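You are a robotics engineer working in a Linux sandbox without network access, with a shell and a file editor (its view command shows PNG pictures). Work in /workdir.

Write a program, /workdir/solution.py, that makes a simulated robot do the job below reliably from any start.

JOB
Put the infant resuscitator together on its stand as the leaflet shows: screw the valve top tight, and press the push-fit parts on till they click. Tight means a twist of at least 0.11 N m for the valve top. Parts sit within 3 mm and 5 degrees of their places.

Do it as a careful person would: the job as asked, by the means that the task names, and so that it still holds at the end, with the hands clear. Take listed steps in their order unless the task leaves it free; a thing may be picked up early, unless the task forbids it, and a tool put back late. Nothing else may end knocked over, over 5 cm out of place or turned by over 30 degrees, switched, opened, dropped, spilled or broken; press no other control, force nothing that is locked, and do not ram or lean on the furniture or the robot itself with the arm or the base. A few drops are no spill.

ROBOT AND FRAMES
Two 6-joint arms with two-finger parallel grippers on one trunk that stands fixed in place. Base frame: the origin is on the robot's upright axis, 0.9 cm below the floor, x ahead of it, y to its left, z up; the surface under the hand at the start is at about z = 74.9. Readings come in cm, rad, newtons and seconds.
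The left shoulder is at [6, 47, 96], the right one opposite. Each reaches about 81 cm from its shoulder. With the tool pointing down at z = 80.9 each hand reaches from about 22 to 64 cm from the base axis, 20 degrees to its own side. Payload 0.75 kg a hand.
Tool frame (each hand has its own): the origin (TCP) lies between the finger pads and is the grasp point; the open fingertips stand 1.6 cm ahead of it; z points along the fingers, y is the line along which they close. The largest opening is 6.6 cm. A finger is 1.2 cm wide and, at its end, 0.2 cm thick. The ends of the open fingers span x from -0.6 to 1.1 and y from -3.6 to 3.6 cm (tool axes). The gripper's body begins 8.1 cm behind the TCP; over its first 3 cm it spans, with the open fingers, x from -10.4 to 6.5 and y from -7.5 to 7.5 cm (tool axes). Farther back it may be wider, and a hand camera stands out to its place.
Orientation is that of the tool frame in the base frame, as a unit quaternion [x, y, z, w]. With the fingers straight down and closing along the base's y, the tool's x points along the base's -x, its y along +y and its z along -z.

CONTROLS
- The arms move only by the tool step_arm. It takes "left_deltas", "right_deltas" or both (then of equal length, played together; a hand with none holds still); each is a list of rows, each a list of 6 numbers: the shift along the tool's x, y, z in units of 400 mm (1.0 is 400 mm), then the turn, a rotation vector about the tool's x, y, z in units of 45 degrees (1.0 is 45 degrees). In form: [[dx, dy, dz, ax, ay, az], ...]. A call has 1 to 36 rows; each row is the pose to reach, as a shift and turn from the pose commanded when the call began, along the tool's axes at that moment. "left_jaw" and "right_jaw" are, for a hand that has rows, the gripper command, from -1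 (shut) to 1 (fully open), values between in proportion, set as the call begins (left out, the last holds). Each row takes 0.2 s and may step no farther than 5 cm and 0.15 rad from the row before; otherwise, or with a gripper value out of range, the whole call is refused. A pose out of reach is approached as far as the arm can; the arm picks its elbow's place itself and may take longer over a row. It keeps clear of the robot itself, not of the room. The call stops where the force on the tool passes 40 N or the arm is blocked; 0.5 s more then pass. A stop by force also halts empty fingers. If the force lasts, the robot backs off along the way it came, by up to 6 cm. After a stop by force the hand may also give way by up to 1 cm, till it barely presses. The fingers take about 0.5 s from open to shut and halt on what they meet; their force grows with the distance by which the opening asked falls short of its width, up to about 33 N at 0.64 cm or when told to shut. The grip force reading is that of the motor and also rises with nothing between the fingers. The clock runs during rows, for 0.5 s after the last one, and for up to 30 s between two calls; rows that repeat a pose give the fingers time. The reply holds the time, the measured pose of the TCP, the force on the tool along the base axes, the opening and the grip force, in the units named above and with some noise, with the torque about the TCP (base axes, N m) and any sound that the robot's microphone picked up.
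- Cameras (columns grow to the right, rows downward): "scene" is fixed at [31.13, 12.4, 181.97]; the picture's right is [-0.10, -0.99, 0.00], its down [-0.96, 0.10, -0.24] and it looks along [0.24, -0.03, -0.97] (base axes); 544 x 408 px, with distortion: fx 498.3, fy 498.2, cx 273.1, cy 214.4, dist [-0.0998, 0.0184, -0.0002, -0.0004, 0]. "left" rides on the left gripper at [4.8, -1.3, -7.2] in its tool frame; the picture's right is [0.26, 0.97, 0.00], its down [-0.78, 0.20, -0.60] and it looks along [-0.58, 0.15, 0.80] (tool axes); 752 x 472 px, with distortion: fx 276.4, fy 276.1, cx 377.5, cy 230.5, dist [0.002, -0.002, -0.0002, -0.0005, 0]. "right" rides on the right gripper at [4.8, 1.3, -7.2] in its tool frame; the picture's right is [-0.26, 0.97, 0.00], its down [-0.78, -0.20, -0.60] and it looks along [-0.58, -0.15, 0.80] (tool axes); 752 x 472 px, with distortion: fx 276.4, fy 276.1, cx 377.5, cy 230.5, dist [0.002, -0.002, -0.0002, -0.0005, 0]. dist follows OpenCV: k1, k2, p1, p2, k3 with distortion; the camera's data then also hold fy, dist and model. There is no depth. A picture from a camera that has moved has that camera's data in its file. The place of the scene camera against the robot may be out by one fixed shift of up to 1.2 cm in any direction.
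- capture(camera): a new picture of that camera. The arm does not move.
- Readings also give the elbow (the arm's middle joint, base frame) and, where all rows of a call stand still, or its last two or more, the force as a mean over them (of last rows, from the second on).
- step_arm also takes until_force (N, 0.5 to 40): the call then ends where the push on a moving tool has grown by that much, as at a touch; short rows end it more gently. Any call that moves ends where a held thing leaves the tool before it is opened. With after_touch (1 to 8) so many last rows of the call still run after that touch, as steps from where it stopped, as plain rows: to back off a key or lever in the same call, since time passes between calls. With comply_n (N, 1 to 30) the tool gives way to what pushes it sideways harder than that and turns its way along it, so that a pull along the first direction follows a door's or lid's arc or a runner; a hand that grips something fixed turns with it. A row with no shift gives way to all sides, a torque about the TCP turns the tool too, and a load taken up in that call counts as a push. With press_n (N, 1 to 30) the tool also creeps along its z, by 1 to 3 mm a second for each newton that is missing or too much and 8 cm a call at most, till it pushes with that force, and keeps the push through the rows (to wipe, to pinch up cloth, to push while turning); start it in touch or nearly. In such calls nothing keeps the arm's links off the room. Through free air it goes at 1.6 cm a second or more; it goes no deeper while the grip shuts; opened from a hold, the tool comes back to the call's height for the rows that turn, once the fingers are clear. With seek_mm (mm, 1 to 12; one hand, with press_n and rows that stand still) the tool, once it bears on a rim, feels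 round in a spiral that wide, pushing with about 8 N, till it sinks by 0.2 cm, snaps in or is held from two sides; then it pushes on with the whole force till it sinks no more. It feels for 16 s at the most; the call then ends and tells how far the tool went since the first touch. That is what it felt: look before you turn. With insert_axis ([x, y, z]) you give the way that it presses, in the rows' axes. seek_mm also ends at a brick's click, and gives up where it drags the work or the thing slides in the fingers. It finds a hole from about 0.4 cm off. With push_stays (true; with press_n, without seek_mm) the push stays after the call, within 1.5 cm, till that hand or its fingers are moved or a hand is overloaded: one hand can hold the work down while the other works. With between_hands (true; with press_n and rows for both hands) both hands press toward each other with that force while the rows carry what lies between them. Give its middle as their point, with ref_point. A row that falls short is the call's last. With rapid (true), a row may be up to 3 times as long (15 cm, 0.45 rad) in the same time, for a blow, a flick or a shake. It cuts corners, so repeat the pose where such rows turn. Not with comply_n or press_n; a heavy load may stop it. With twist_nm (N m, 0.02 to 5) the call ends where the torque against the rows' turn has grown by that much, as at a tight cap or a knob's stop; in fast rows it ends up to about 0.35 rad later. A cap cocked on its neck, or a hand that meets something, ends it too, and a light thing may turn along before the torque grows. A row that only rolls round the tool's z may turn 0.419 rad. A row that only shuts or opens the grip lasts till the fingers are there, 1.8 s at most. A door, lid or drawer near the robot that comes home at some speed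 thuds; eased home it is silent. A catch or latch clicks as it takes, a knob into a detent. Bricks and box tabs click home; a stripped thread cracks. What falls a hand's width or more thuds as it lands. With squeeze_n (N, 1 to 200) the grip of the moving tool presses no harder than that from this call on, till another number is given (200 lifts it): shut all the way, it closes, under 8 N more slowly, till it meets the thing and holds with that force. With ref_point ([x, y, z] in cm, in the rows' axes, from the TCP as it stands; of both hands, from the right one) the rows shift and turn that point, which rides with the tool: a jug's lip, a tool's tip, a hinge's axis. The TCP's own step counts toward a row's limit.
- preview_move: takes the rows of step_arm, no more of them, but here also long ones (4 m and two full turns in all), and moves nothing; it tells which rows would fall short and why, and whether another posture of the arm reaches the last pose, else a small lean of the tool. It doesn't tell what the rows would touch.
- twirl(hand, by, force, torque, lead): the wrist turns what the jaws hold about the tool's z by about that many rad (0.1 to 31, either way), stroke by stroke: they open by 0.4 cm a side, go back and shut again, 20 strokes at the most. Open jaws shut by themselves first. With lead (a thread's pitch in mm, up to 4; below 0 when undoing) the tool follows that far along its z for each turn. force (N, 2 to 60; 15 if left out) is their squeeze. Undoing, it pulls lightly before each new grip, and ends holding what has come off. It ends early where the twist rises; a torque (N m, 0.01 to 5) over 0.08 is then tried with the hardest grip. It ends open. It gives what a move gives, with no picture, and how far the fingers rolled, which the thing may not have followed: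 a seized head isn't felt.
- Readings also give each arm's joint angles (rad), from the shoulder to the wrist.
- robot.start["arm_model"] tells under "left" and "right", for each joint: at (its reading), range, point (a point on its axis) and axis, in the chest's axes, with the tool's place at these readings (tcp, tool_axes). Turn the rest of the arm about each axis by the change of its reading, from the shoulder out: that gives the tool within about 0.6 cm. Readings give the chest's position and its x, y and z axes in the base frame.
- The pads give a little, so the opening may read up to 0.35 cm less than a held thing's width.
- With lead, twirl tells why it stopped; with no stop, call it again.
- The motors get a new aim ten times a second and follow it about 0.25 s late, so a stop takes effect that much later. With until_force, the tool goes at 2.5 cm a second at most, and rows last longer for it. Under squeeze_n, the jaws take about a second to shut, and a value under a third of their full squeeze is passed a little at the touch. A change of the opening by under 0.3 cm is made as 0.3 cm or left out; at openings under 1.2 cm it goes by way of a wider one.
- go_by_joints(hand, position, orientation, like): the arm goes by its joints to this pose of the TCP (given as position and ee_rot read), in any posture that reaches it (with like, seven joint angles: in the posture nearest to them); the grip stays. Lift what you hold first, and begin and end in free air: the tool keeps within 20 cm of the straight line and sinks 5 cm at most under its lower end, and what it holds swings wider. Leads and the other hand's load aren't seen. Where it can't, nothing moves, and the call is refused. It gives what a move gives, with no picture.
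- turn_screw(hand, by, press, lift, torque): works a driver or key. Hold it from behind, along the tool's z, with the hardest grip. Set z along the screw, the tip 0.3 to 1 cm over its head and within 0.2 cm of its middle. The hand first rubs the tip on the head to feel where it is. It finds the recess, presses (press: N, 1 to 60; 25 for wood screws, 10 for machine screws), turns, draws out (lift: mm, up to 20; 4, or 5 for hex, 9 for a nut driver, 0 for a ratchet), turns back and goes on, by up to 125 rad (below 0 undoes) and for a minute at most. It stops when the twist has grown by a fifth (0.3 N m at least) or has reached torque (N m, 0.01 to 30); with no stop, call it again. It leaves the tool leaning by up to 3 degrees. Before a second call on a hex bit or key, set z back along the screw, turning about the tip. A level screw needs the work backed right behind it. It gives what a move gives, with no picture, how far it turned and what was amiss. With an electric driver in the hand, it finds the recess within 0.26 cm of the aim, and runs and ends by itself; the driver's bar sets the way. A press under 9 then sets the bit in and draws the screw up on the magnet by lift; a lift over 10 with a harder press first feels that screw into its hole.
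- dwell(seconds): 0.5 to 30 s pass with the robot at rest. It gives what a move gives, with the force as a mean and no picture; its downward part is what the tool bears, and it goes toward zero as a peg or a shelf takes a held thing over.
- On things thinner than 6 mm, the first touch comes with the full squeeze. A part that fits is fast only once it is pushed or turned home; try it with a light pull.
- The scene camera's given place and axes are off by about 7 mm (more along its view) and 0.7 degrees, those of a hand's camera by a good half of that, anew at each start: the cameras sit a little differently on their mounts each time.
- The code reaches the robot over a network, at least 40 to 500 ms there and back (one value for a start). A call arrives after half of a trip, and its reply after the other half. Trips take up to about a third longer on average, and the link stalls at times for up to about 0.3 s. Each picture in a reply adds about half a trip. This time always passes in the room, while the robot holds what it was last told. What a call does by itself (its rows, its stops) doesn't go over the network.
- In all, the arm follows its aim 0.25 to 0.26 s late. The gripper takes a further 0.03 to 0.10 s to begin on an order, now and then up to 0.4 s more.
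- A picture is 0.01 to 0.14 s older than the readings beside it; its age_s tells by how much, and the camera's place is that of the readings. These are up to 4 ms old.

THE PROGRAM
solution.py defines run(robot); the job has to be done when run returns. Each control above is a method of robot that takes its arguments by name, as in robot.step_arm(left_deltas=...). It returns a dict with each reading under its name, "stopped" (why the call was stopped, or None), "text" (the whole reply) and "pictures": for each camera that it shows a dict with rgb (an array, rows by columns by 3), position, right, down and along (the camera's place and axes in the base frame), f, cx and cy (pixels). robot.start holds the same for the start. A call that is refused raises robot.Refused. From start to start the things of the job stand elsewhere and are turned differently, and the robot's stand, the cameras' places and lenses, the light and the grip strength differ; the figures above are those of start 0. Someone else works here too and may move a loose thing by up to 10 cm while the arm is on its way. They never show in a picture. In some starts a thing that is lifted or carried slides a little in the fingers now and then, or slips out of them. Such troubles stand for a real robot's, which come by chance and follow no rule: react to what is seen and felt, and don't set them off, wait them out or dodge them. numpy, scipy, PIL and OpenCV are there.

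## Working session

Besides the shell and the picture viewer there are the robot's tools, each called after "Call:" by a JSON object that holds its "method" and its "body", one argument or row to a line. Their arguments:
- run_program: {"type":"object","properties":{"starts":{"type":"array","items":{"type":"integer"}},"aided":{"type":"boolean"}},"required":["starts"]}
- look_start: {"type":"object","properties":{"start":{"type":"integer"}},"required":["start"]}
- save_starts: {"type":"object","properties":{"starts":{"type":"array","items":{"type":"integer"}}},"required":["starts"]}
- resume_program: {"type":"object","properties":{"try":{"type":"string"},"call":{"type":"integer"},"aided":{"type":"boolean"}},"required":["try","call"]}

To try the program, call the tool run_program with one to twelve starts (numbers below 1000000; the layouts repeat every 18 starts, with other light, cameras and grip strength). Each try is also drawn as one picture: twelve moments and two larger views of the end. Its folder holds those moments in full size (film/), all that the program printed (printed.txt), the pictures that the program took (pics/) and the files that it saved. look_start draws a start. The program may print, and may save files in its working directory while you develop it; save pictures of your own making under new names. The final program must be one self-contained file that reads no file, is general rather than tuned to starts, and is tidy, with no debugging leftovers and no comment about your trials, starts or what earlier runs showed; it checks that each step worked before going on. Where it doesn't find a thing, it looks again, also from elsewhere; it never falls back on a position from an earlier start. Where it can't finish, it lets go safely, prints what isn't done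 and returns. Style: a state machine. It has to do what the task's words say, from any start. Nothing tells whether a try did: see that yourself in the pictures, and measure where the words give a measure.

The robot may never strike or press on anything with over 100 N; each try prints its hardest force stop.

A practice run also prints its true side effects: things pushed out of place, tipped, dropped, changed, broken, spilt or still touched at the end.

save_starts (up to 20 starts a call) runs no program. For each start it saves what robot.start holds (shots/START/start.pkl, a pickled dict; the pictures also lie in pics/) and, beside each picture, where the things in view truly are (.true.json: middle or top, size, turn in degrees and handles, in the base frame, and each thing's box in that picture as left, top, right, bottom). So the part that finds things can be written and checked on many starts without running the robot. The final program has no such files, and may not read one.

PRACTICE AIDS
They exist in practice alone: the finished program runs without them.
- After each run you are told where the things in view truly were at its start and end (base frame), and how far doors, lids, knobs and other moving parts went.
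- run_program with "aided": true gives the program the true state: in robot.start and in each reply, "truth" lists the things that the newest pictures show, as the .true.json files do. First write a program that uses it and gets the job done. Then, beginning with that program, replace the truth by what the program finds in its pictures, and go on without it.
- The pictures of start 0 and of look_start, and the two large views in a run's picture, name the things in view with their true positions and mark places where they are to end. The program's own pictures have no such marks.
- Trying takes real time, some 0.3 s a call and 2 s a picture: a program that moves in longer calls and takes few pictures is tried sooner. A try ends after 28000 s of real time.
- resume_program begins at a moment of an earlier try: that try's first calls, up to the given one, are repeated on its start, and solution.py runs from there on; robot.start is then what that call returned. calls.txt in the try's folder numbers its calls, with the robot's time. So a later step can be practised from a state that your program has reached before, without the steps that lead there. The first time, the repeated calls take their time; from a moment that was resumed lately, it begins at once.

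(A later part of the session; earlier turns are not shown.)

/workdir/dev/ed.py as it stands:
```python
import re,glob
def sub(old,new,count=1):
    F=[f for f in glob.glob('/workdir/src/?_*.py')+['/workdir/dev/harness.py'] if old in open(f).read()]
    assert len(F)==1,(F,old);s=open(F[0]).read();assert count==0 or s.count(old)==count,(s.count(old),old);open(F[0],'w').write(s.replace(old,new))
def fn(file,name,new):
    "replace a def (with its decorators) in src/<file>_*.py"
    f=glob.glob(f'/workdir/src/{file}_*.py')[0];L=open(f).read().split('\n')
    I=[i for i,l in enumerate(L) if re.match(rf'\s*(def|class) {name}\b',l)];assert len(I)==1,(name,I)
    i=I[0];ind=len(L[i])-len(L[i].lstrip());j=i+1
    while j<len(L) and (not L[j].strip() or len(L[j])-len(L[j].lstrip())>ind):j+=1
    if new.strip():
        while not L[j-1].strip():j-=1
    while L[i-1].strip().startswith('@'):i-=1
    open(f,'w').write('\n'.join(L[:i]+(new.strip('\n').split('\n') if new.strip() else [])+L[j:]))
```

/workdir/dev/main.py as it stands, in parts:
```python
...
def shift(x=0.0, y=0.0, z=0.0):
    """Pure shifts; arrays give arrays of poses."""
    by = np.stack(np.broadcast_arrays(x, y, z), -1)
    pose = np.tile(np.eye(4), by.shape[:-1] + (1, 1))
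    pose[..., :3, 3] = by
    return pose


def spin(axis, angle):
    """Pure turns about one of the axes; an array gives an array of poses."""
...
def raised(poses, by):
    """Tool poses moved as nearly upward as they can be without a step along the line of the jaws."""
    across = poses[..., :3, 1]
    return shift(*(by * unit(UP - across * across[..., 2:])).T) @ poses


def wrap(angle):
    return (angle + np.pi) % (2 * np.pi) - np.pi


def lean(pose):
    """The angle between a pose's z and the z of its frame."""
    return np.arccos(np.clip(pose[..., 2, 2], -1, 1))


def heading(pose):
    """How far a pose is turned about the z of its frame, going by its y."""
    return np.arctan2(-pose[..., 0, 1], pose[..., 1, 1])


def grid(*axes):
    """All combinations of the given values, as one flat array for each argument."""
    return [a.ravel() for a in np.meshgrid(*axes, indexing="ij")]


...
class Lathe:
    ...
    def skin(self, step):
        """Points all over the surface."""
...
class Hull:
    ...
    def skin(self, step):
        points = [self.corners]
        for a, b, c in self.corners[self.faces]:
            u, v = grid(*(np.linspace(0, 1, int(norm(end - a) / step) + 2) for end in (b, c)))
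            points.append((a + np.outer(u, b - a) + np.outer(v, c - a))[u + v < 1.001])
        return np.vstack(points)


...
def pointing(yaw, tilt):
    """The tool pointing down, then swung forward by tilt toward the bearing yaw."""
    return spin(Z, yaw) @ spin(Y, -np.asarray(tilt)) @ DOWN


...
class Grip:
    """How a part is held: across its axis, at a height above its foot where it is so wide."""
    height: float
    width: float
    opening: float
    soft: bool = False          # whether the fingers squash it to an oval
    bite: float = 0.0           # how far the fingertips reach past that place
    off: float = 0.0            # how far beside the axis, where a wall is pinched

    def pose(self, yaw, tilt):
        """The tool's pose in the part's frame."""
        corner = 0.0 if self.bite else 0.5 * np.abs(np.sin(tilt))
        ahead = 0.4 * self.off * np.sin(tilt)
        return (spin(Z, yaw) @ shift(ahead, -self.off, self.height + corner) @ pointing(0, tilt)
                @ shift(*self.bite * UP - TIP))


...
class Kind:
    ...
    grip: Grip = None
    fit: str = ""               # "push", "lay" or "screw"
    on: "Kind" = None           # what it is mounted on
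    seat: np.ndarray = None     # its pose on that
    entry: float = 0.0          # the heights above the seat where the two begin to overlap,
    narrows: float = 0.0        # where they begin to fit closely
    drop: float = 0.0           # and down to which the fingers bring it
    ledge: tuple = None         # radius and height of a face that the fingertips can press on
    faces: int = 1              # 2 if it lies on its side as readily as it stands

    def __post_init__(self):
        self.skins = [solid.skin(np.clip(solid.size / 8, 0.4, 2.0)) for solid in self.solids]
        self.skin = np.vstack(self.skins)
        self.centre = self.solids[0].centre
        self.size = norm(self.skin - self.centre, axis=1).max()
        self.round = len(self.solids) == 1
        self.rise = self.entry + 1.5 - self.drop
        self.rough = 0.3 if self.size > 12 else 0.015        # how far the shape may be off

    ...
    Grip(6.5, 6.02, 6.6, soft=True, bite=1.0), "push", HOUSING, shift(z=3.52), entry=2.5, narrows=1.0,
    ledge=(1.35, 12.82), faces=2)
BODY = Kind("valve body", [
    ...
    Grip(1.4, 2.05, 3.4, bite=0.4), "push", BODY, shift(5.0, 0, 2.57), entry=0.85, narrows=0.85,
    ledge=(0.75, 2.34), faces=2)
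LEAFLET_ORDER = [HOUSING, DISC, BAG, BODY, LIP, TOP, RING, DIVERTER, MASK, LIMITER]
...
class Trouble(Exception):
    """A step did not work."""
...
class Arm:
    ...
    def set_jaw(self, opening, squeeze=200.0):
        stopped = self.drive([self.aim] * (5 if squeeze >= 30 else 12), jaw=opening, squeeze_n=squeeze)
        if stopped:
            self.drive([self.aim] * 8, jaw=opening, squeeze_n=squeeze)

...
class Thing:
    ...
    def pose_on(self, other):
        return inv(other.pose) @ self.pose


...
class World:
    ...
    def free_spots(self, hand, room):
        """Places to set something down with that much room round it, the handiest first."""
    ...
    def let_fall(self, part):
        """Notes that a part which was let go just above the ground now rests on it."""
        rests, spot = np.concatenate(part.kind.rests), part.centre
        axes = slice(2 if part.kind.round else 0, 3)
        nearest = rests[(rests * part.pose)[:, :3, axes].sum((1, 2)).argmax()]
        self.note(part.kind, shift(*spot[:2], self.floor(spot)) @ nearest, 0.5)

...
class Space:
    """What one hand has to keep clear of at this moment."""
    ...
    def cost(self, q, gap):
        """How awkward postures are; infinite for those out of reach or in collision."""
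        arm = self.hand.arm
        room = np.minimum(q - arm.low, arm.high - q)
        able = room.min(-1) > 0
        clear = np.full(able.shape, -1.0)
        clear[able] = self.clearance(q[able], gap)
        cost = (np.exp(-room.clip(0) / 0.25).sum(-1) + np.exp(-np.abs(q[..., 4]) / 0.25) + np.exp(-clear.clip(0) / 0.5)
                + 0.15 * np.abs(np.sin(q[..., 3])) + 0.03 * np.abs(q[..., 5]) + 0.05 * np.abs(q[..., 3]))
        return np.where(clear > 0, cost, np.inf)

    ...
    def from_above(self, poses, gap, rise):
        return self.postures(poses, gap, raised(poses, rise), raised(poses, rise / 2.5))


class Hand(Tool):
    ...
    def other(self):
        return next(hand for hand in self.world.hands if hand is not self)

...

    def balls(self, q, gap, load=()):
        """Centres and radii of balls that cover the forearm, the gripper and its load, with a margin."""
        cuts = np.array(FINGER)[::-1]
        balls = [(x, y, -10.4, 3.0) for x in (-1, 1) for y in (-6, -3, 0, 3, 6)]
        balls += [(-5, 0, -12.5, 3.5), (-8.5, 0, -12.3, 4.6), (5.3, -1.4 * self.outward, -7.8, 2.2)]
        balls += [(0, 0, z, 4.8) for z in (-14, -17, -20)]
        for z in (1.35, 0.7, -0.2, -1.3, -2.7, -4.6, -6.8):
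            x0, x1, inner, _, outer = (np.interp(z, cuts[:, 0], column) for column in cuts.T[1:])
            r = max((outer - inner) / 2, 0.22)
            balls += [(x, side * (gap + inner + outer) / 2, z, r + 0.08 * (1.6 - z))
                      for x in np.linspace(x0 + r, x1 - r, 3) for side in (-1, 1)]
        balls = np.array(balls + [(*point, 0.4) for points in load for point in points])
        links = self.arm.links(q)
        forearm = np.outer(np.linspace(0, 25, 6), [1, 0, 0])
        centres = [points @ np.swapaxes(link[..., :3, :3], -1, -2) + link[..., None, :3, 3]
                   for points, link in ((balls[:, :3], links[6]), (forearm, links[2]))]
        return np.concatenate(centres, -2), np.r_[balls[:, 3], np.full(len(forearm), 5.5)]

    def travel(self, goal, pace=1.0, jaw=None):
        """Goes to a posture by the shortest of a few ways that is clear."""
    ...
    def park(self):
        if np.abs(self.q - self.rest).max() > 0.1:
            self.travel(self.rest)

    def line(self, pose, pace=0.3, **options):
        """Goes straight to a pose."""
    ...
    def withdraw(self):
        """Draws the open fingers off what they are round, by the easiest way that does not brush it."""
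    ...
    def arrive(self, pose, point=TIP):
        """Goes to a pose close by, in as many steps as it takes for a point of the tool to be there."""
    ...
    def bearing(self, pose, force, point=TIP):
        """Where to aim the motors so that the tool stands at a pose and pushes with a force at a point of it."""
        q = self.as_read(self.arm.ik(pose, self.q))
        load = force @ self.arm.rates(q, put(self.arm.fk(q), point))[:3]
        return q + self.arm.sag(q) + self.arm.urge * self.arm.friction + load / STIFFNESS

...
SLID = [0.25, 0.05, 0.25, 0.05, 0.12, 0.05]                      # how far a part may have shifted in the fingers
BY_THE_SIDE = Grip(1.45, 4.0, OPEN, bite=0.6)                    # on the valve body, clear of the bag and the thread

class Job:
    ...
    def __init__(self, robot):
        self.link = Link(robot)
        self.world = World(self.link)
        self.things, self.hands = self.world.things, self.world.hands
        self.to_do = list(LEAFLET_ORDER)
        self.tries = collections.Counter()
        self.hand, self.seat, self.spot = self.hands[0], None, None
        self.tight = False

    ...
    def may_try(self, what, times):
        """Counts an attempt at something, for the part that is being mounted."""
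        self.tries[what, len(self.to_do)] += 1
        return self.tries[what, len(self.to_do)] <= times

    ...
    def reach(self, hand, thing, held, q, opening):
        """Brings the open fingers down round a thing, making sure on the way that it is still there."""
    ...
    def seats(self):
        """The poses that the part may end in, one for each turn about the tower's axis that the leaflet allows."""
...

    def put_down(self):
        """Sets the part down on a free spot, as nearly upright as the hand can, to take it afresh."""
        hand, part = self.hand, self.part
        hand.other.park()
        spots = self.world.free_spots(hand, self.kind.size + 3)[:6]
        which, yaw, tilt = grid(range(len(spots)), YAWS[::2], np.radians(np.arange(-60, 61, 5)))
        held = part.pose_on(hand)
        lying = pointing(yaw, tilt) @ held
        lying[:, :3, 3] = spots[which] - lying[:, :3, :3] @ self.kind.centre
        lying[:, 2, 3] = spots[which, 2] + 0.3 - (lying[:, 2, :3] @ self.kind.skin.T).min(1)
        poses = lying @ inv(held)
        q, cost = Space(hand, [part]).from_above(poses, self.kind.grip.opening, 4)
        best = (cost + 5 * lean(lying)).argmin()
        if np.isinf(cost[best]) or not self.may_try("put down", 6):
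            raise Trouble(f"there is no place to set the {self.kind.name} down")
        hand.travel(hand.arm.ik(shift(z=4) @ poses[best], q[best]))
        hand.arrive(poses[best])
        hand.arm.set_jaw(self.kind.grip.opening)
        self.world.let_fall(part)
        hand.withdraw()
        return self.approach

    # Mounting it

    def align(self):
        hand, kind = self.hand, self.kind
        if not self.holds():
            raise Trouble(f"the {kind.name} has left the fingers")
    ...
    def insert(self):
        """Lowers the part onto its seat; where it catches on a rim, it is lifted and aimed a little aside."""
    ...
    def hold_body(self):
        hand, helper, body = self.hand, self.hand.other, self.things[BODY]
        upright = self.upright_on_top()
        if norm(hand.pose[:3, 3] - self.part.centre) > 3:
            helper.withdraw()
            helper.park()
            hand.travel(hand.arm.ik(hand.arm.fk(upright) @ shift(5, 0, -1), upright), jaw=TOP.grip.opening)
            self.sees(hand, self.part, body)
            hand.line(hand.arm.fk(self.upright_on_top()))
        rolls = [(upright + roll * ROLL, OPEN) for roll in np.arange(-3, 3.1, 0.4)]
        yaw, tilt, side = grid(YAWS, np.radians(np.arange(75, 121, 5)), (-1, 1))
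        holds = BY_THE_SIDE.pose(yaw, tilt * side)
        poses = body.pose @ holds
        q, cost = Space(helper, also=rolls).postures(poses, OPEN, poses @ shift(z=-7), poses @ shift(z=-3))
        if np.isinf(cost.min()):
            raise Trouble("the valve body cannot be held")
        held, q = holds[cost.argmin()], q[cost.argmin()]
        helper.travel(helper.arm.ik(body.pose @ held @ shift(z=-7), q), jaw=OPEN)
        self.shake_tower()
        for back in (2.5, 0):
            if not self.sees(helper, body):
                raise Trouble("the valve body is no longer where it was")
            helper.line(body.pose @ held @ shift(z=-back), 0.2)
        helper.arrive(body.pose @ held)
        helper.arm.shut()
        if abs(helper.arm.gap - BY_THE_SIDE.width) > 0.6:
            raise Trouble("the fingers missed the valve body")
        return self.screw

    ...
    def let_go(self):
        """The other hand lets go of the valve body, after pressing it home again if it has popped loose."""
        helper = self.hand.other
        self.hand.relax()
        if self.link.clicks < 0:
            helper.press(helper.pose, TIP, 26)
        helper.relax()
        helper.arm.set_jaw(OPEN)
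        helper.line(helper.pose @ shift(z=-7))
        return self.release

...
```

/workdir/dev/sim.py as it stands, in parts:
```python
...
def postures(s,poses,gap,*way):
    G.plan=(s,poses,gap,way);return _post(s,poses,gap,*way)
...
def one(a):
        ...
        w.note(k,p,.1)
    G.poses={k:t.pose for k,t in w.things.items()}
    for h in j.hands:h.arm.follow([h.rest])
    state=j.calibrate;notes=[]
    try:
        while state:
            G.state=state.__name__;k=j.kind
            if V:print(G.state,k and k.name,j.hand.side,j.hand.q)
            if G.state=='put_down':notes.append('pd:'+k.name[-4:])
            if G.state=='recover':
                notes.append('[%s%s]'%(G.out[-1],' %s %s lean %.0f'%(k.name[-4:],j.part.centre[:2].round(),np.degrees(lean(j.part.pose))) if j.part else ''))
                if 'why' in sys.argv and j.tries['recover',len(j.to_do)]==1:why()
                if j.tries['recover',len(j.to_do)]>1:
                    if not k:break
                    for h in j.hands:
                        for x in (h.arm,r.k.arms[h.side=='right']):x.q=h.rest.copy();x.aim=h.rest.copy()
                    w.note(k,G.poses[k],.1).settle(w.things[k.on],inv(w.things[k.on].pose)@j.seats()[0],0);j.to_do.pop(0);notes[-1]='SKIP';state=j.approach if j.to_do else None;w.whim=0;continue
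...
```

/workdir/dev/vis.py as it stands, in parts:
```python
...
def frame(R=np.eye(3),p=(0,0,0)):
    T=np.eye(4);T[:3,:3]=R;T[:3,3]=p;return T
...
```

```bash
cd /workdir && grep -n "\.low\|\.high" src/*.py | cut -c1-170; grep -n "grip" src/h_job.py src/f_world.py | cut -c1-150
```

```text
src/c_arm.py:47:        self.low, self.high = np.delete(model["range"], 2, 0).T + [[0.15], [-0.15]]
src/c_arm.py:48:        self.low[2] = self.crook + 0.22
src/f_world.py:192:        room = np.minimum(q - arm.low, arm.high - q)
src/f_world.py:260:            ups.append([[]] + [[via] for via in vias if ((via > self.arm.low) & (via < self.arm.high)).all()])
src/f_world.py:287:            if (q < self.arm.low - 0.12).any() or (q > self.arm.high + 0.07).any():
src/f_world.py:298:        room = np.minimum(q - self.arm.low, self.arm.high - q).min(-1)
src/h_job.py:141:                    hand.travel(q.clip(hand.arm.low, hand.arm.high), jaw=OPEN)
src/h_job.py:371:            self.lower(depth, beside)
src/h_job.py:457:        return q[(q[:, 2] > arm.low[2]).argmax()]
src/h_job.py:106:        grip, gap = self.kind.grip, self.hand.arm.gap
src/h_job.py:107:        if gap < min(0.3 * grip.width - 0.15, 0.5):
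src/h_job.py:196:        stand, grip = self.things[STAND], STAND.grip
src/h_job.py:199:        holds = grip.pose(yaw, tilt)
src/h_job.py:203:            q, cost = space.from_above(stand.pose @ holds, grip.opening, 5)
src/h_job.py:204:            cost += space.cost(hand.arm.ik(shift(*way) @ stand.pose @ holds, q), grip.opening) + 2 * tilt ** 2
src/h_job.py:211:        self.reach(hand, stand, held, q, grip.opening)
src/h_job.py:222:        hand.arm.set_jaw(grip.opening)
src/h_job.py:270:        hand, kind, grip, pose = self.hand, self.kind, self.kind.grip, self.part.pose
src/h_job.py:272:        holds = grip.pose(yaw, tilt)
src/h_job.py:275:        q, cost = Space(hand, [self.part], bare=self.part).from_above(pose @ holds, grip.opening, 5)
src/h_job.py:279:                poses = shift(z=kind.drop) @ self.seats() @ grip.pose(0, each)
src/h_job.py:280:                mounting[tilt == each] = space.from_above(poses, grip.opening, kind.rise)[1].min()
src/h_job.py:282:            mounting = np.min([space.from_above(seat @ holds, grip.opening, kind.rise)[1] for seat in self.seats()], 0)
src/h_job.py:290:        hand, part, grip = self.hand, self.part, self.kind.grip
src/h_job.py:291:        self.reach(hand, part, *self.plan_hold(), grip.opening)
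src/h_job.py:294:        part.settle(hand, shift(y=grip.off - put(pose, grip.height * UP)[1]) @ pose, 0.5 * np.array(SLID))
src/h_job.py:305:        q, cost = Space(hand, [part]).from_above(poses, kind.grip.width + 1, kind.rise)
src/h_job.py:325:        q, cost = Space(hand, [part]).from_above(poses, self.kind.grip.opening, 4)
src/h_job.py:331:        hand.arm.set_jaw(self.kind.grip.opening)
src/h_job.py:387:        hand.press(self.goal(0), self.foot(), 0.55 * hand.arm.grip_force)
src/h_job.py:393:        hand.arm.set_jaw(kind.grip.opening)
src/h_job.py:446:        self.hand.arm.set_jaw(TOP.grip.opening)
src/h_job.py:456:        q = arm.ik(shift(*foot + TOP.grip.height * UP) @ poses, self.hand.rest)
src/h_job.py:465:            hand.travel(hand.arm.ik(hand.arm.fk(upright) @ shift(5, 0, -1), upright), jaw=TOP.grip.opening)
src/h_job.py:497:        arm.set_jaw(TOP.grip.opening)
src/h_job.py:507:        if abs(arm.gap - TOP.grip.width) > 0.5:
src/h_job.py:541:        limiter, grip = self.things[LIMITER], LIMITER.grip
src/h_job.py:542:        holds = grip.pose(*grid(YAWS, TILTS[np.abs(TILTS) < 1.6]))
src/h_job.py:543:        q, cost = Space(hand, [limiter]).from_above(limiter.pose @ holds, grip.opening, 5)
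src/h_job.py:546:        self.reach(hand, limiter, holds[cost.argmin()], q[cost.argmin()], grip.opening)
src/h_job.py:549:        hand.arm.set_jaw(grip.opening)
src/f_world.py:107:        if thing.parent in self.hands and shape.grip.soft:
src/f_world.py:109:            shape = shape.squashed(thing.pose_on(thing.parent)[1, :3], arm.gap + 0.003 * arm.grip_force)
src/f_world.py:235:        """Centres and radii of balls that cover the forearm, the gripper and its load, with a margin."""
```

```bash
cd /workdir && python - <<'E'
import sys;sys.path.insert(0,'/workdir/dev')
from ed import *
sub("""T + [[0.15], [-0.15]]""","""T + [[0.07], [-0.07]]""")
sub("""        arm = self.hand.arm
        room = np.minimum(q - arm.low, arm.high - q)
""","""        room = self.hand.room(q)
""")
sub("if ((via > self.arm.low) & (via < self.arm.high)).all()])","if self.room(via).min() > 0])")
sub("if (q < self.arm.low - 0.12).any() or (q > self.arm.high + 0.07).any():","if (self.room(q) < -np.array([0.04, 0.04, 0.12, 0.04, 0.04, 0.04])).any():")
sub("        room = np.minimum(q - self.arm.low, self.arm.high - q).min(-1)\n","        room = self.room(q).min(-1)\n")
sub('''    def balls(self, q, gap, load=()):''','''    def room(self, q):
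        """How far each joint is from the end of its range."""
        return np.minimum(q - self.offsets.value - self.arm.low, self.arm.high - q + self.offsets.value)

    def balls(self, q, gap, load=()):''')
sub("return q[(q[:, 2] > arm.low[2]).argmax()]","return q[(self.hand.room(q)[:, 2] > 0).argmax()]")
sub("hand.travel(q.clip(hand.arm.low, hand.arm.high), jaw=OPEN)","hand.travel(q.clip(hand.arm.low + 0.08, hand.arm.high - 0.08), jaw=OPEN)")
sub("BY_THE_SIDE = Grip(1.45, 4.0, OPEN, bite=0.6) ","BY_THE_SIDE = Grip(1.45, 4.0, 5.4, bite=0.5)  ")
sub("postures(poses, OPEN, poses @ shift(z=-7), poses @ shift(z=-3))","postures(poses, BY_THE_SIDE.opening, *(poses @ shift(z=z) for z in (-2, -4, -6)))")
sub("helper.travel(helper.arm.ik(body.pose @ held @ shift(z=-7), q), jaw=OPEN)","helper.travel(helper.arm.ik(body.pose @ held @ shift(z=-6), q), jaw=BY_THE_SIDE.opening)")
sub("""        helper.arm.set_jaw(OPEN)
        helper.line(helper.pose @ shift(z=-7))""","""        helper.arm.set_jaw(BY_THE_SIDE.opening)
        helper.line(helper.pose @ shift(z=-6))""")
sub("""    off: float = 0.0            # how far beside the axis, where a wall is pinched
""","""    off: float = 0.0            # how far beside the axis, where a wall is pinched
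    endwise: bool = False       # whether the jaws close along the axis instead
""")
sub('''        """The tool's pose in the part's frame."""
''','''        """The tool's pose in the part's frame."""
        if self.endwise:
            return spin(Z, yaw) @ shift(z=self.height) @ LYING @ spin(Z, np.copysign(np.pi / 2, tilt)) @ shift(*self.bite * UP - TIP)
''')
sub("""    faces: int = 1              # 2 if it lies on its side as readily as it stands
""","""    faces: int = 1              # 2 if it lies on its side as readily as it stands
    spares: tuple = ()          # other grips, for awkward places
""")
sub("    ledge=(1.35, 12.82), faces=2)","    ledge=(1.35, 12.82), faces=2, spares=tuple(Grip(height, 6.02, 6.6, soft=True, bite=0.6) for height in (4.3, 6.5, 8.7)))")
sub("    ledge=(0.75, 2.34), faces=2)","    ledge=(0.75, 2.34), faces=2, spares=(Grip(1.4, 2.8, 4.2, bite=0.55, endwise=True),))")
sub("""        self.hand, self.seat, self.spot = self.hands[0], None, None
""","""        self.hand, self.grip, self.seat, self.spot = self.hands[0], None, None, None
""")
sub("grip, gap = self.kind.grip, self.hand.arm.gap\n        if gap < min(0.3 * grip.width","gap = self.hand.arm.gap\n        if gap < min(0.3 * self.grip.width")
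fn('h','plan_hold','''
    def plan_hold(self, hand, grip):
        """The cost, tool pose and posture of the best way to hold the part, both to take it and to mount it."""
        kind, pose = self.kind, self.part.pose
        step = 10 if abs(pose[2, 2]) > 0.9 else 5
        yaw, tilt = grid(np.radians(np.arange(0, 360, step)) + np.arctan2(pose[2, 1], pose[2, 0]), TILTS)
        holds = grip.pose(yaw, tilt)
        slant = np.abs((pose @ holds)[:, 2, 1])
        fair = (slant < 0.66) & (lean(pose @ holds) > np.pi - 1.1)
        holds, tilt = holds[fair], tilt[fair]
        q, cost = Space(hand, [self.part], bare=self.part).from_above(pose @ holds, grip.opening, 5)
        if np.isinf(cost).all():
            return np.inf, None, None
        space, mounting = Space(hand, [self.part]), np.full(len(holds), np.inf)
        if not kind.round:
            mounting = np.min([space.from_above(seat @ holds, grip.opening, kind.rise)[1] for seat in self.seats()], 0)
        elif not grip.endwise:
            for each in np.unique(tilt[np.isfinite(cost)]):
                poses = shift(z=kind.drop) @ self.seats() @ grip.pose(0, each)
                mounting[tilt == each] = space.from_above(poses, grip.opening, kind.rise)[1].min()
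        cost += np.minimum(mounting + 0.5 * np.sin(tilt) ** 2, 10 + 5 * np.abs(tilt)) + 4 * slant[fair]
        dbg('hold', hand.side, cost.min(), np.degrees(tilt[cost.argmin()]), slant[fair][cost.argmin()], q[cost.argmin()])
        return cost.min(), holds[cost.argmin()], q[cost.argmin()]
''')
sub("""        hand, part, grip = self.hand, self.part, self.kind.grip
        self.reach(hand, part, *self.plan_hold(), grip.opening)
""","""        part = self.part
        for hand, grip in itertools.product((self.hand, self.hand.other), (self.kind.grip, *self.kind.spares)):
            cost, held, q = self.plan_hold(hand, grip)
            if np.isfinite(cost):
                break
        else:
            raise Trouble(f"the {self.kind.name} cannot be taken where it is")
        self.hand, self.grip = hand, grip
        hand.other.park()
        self.reach(hand, part, held, q, grip.opening)
""")
sub("from_above(poses, kind.grip.width + 1, kind.rise)\n        if np.isinf(cost.min()):","from_above(poses, self.grip.width + 1, kind.rise)\n        if np.isinf(cost.min()) or self.grip.endwise:")
fn('h','put_down','''
    def put_down(self):
        """Sets the part down on a free spot, turned as nearly as it is to be mounted, to take it afresh."""
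        hand, part = self.hand, self.part
        hand.other.park()
        spots = self.world.free_spots(hand, self.kind.size + 3)[:6]
        which, yaw, tilt = grid(range(len(spots)), YAWS[::2], np.radians(np.arange(-60, 61, 5)))
        held = part.pose_on(hand)
        lying = pointing(yaw, tilt) @ held
        lying[:, :3, 3] = spots[which] - lying[:, :3, :3] @ self.kind.centre
        lying[:, 2, 3] = spots[which, 2] + 0.25 - (lying[:, 2, :3] @ self.kind.skin.T).min(1)
        poses = lying @ inv(held)
        q, cost = Space(hand, [part]).from_above(poses, self.grip.opening, 4)
        seat = self.seats()[0]
        turn = heading(lying) - bearing(spots[which] - hand.arm.shoulder)
        if not self.kind.round:
            cost += np.abs(wrap(turn - heading(seat) + bearing(seat[:3, 3] - hand.arm.shoulder)))
        best = (cost + 5 * lean(lying)).argmin()
        if np.isinf(cost[best]) or not self.may_try("put down", 6):
            raise Trouble(f"there is no place to set the {self.kind.name} down")
        hand.travel(hand.arm.ik(raised(poses[best], 4), q[best]))
        hand.arrive(poses[best])
        hand.arm.set_jaw(self.grip.opening)
        self.world.let_fall(part)
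        hand.withdraw()
        return self.approach
''')
sub('''def grid(*axes):''','''def bearing(way):
    return np.arctan2(way[..., 1], way[..., 0])


def grid(*axes):''')
E
grep -n "bearing" src/*.py | cut -c1-140
```

```text
src/a_geometry.py:105:def bearing(way):
src/a_geometry.py:134:        away, bearing = max(np.hypot(x, y), 1e-6), np.arctan2(y, x)
src/a_geometry.py:140:                t = bearing + (np.arange(count) + 0.5) * 2 * np.pi / count
src/a_geometry.py:141:                out = away * np.cos(t - bearing) - r
src/a_geometry.py:151:                    for t in bearing + np.arccos(grazing) * np.array([1, -1]):
src/b_parts.py:13:    """The tool pointing down, then swung forward by tilt toward the bearing yaw."""
src/f_world.py:334:            if self.arm.drive([self.bearing(shift(z=above) @ pose, -force * UP, point)] * 3):
src/f_world.py:338:    def bearing(self, pose, force, point=TIP):
src/f_world.py:347:        self.arm.glide(self.bearing(self.pose, -1.5 * UP))
src/f_world.py:356:    def view(self, point, distance=18.0, elevation=0.9, bearing=0.0, also=()):
src/f_world.py:363:        poses = (shift(*point) @ pointing(np.arctan2(y, x) + bearing + round_by, np.pi / 2 - elevation - high - ahead)
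src/h_job.py:164:            for distance, elevation, bearing in ((24, 0.7, 0.7), (22, 0.7, -0.7), (18, 1.3, 0)):
src/h_job.py:165:                hand.view(stand.centre, distance, elevation, bearing)
src/h_job.py:195:        """Takes the stand by the wall of its socket and slides it, bearing some of its weight."""
src/h_job.py:215:        hand.arm.glide(hand.bearing(start, 4 * UP))
src/h_job.py:218:            if hand.arm.glide(hand.bearing(pose, 4 * UP + 4 * unit(way)) + extra, 6):
src/h_job.py:337:        turn = heading(lying) - bearing(spots[which] - hand.arm.shoulder)
src/h_job.py:339:            cost += np.abs(wrap(turn - heading(seat) + bearing(seat[:3, 3] - hand.arm.shoulder)))
src/h_job.py:523:        aim = hand.bearing(hand.pose, -3 * UP)
```

```bash
cd /workdir; ls; ls dev; wc -l src/*; cat build.py; cat dev/cfg.py; cat solution.py
```

```text
build.py
dev
lg
pics
runs
shots
solution.py
src
start0
view
__pycache__
all.sh
ba.py
cfg.py
cl.py
col.py
col2.py
dry.py
ed.py
fing.pkl
fing.py
fing2.py
fing3.py
fing4.py
fitshape.py
fm.py
fric.py
ga.py
harness.py
hb.py
kinfit.py
kinfit2.py
lag.py
lag2.py
lag3.py
lay
lib.py
lp.py
main.py
mask1.pkl
obs1.pkl
ortho.py
plot.py
q1.py
q2.py
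q3.py
rep.py
replay.py
seen.py
shapefit.pkl
shapes0.py
show.py
sim.py
sp.py
st.py
surv.py
t1.py
tab.py
vis.py
yaw.py
   239 src/a_geometry.py
   149 src/b_parts.py
   198 src/c_arm.py
   208 src/d_estimate.py
   252 src/e_vision.py
   369 src/f_world.py
   213 src/g_search.py
   609 src/h_job.py
  2237 total
import glob,sys
src=''.join(open(f).read() for f in sorted(glob.glob('/workdir/src/?_*.py')))
open('/workdir/dev/main.py','w').write(src)
if 'final' in sys.argv: open('/workdir/solution.py','w').write(src)
else: open('/workdir/solution.py','w').write("import sys; sys.path.insert(0,'/workdir/dev')\nfrom harness import run\n")
print(src.count('\n'),'lines')
from harness import *
RESUME=('026_start38',436)
STATE='exp'
def stop(job,name): return name=='recover'
def exp(self):
    hand, helper, body = self.hand, self.hand.other, self.things[BODY]
    self.link.heard=''
    helper.arm.set_jaw(0);log('EXP',self.link.heard,put(inv(body.pose)@helper.pose,TIP),(inv(body.pose)@helper.pose)[:3,1])
    if 'pop' not in self.link.heard:return
    held=helper.pose;helper.arm.set_jaw(OPEN)
    helper.line(helper.pose@shift(z=-7));hand.withdraw();q=helper.q
    TOP.ledge=(1.6,1.31);TOP.fit='push';self.link.heard=''
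    self.press_home();log('EXP top press',self.fast)
    if self.fast:return
    hand.park()
    helper.travel(q, jaw=OPEN);self.shake_tower();self.sees(helper,body)
    P=shift(z=.6)@held;helper.line(P,.2);helper.arrive(P);helper.arm.set_jaw(0,6);helper.arm.set_jaw(0)
    for lift in (0,.4,.9):
        if lift: helper.line(shift(z=lift)@P,.1);helper.line(P,.1)
        s=helper.press(P,TIP,24);log('EXP side press',lift,s)
        if s:return
Job.exp=exp
import sys; sys.path.insert(0,'/workdir/dev')
from harness import run
```

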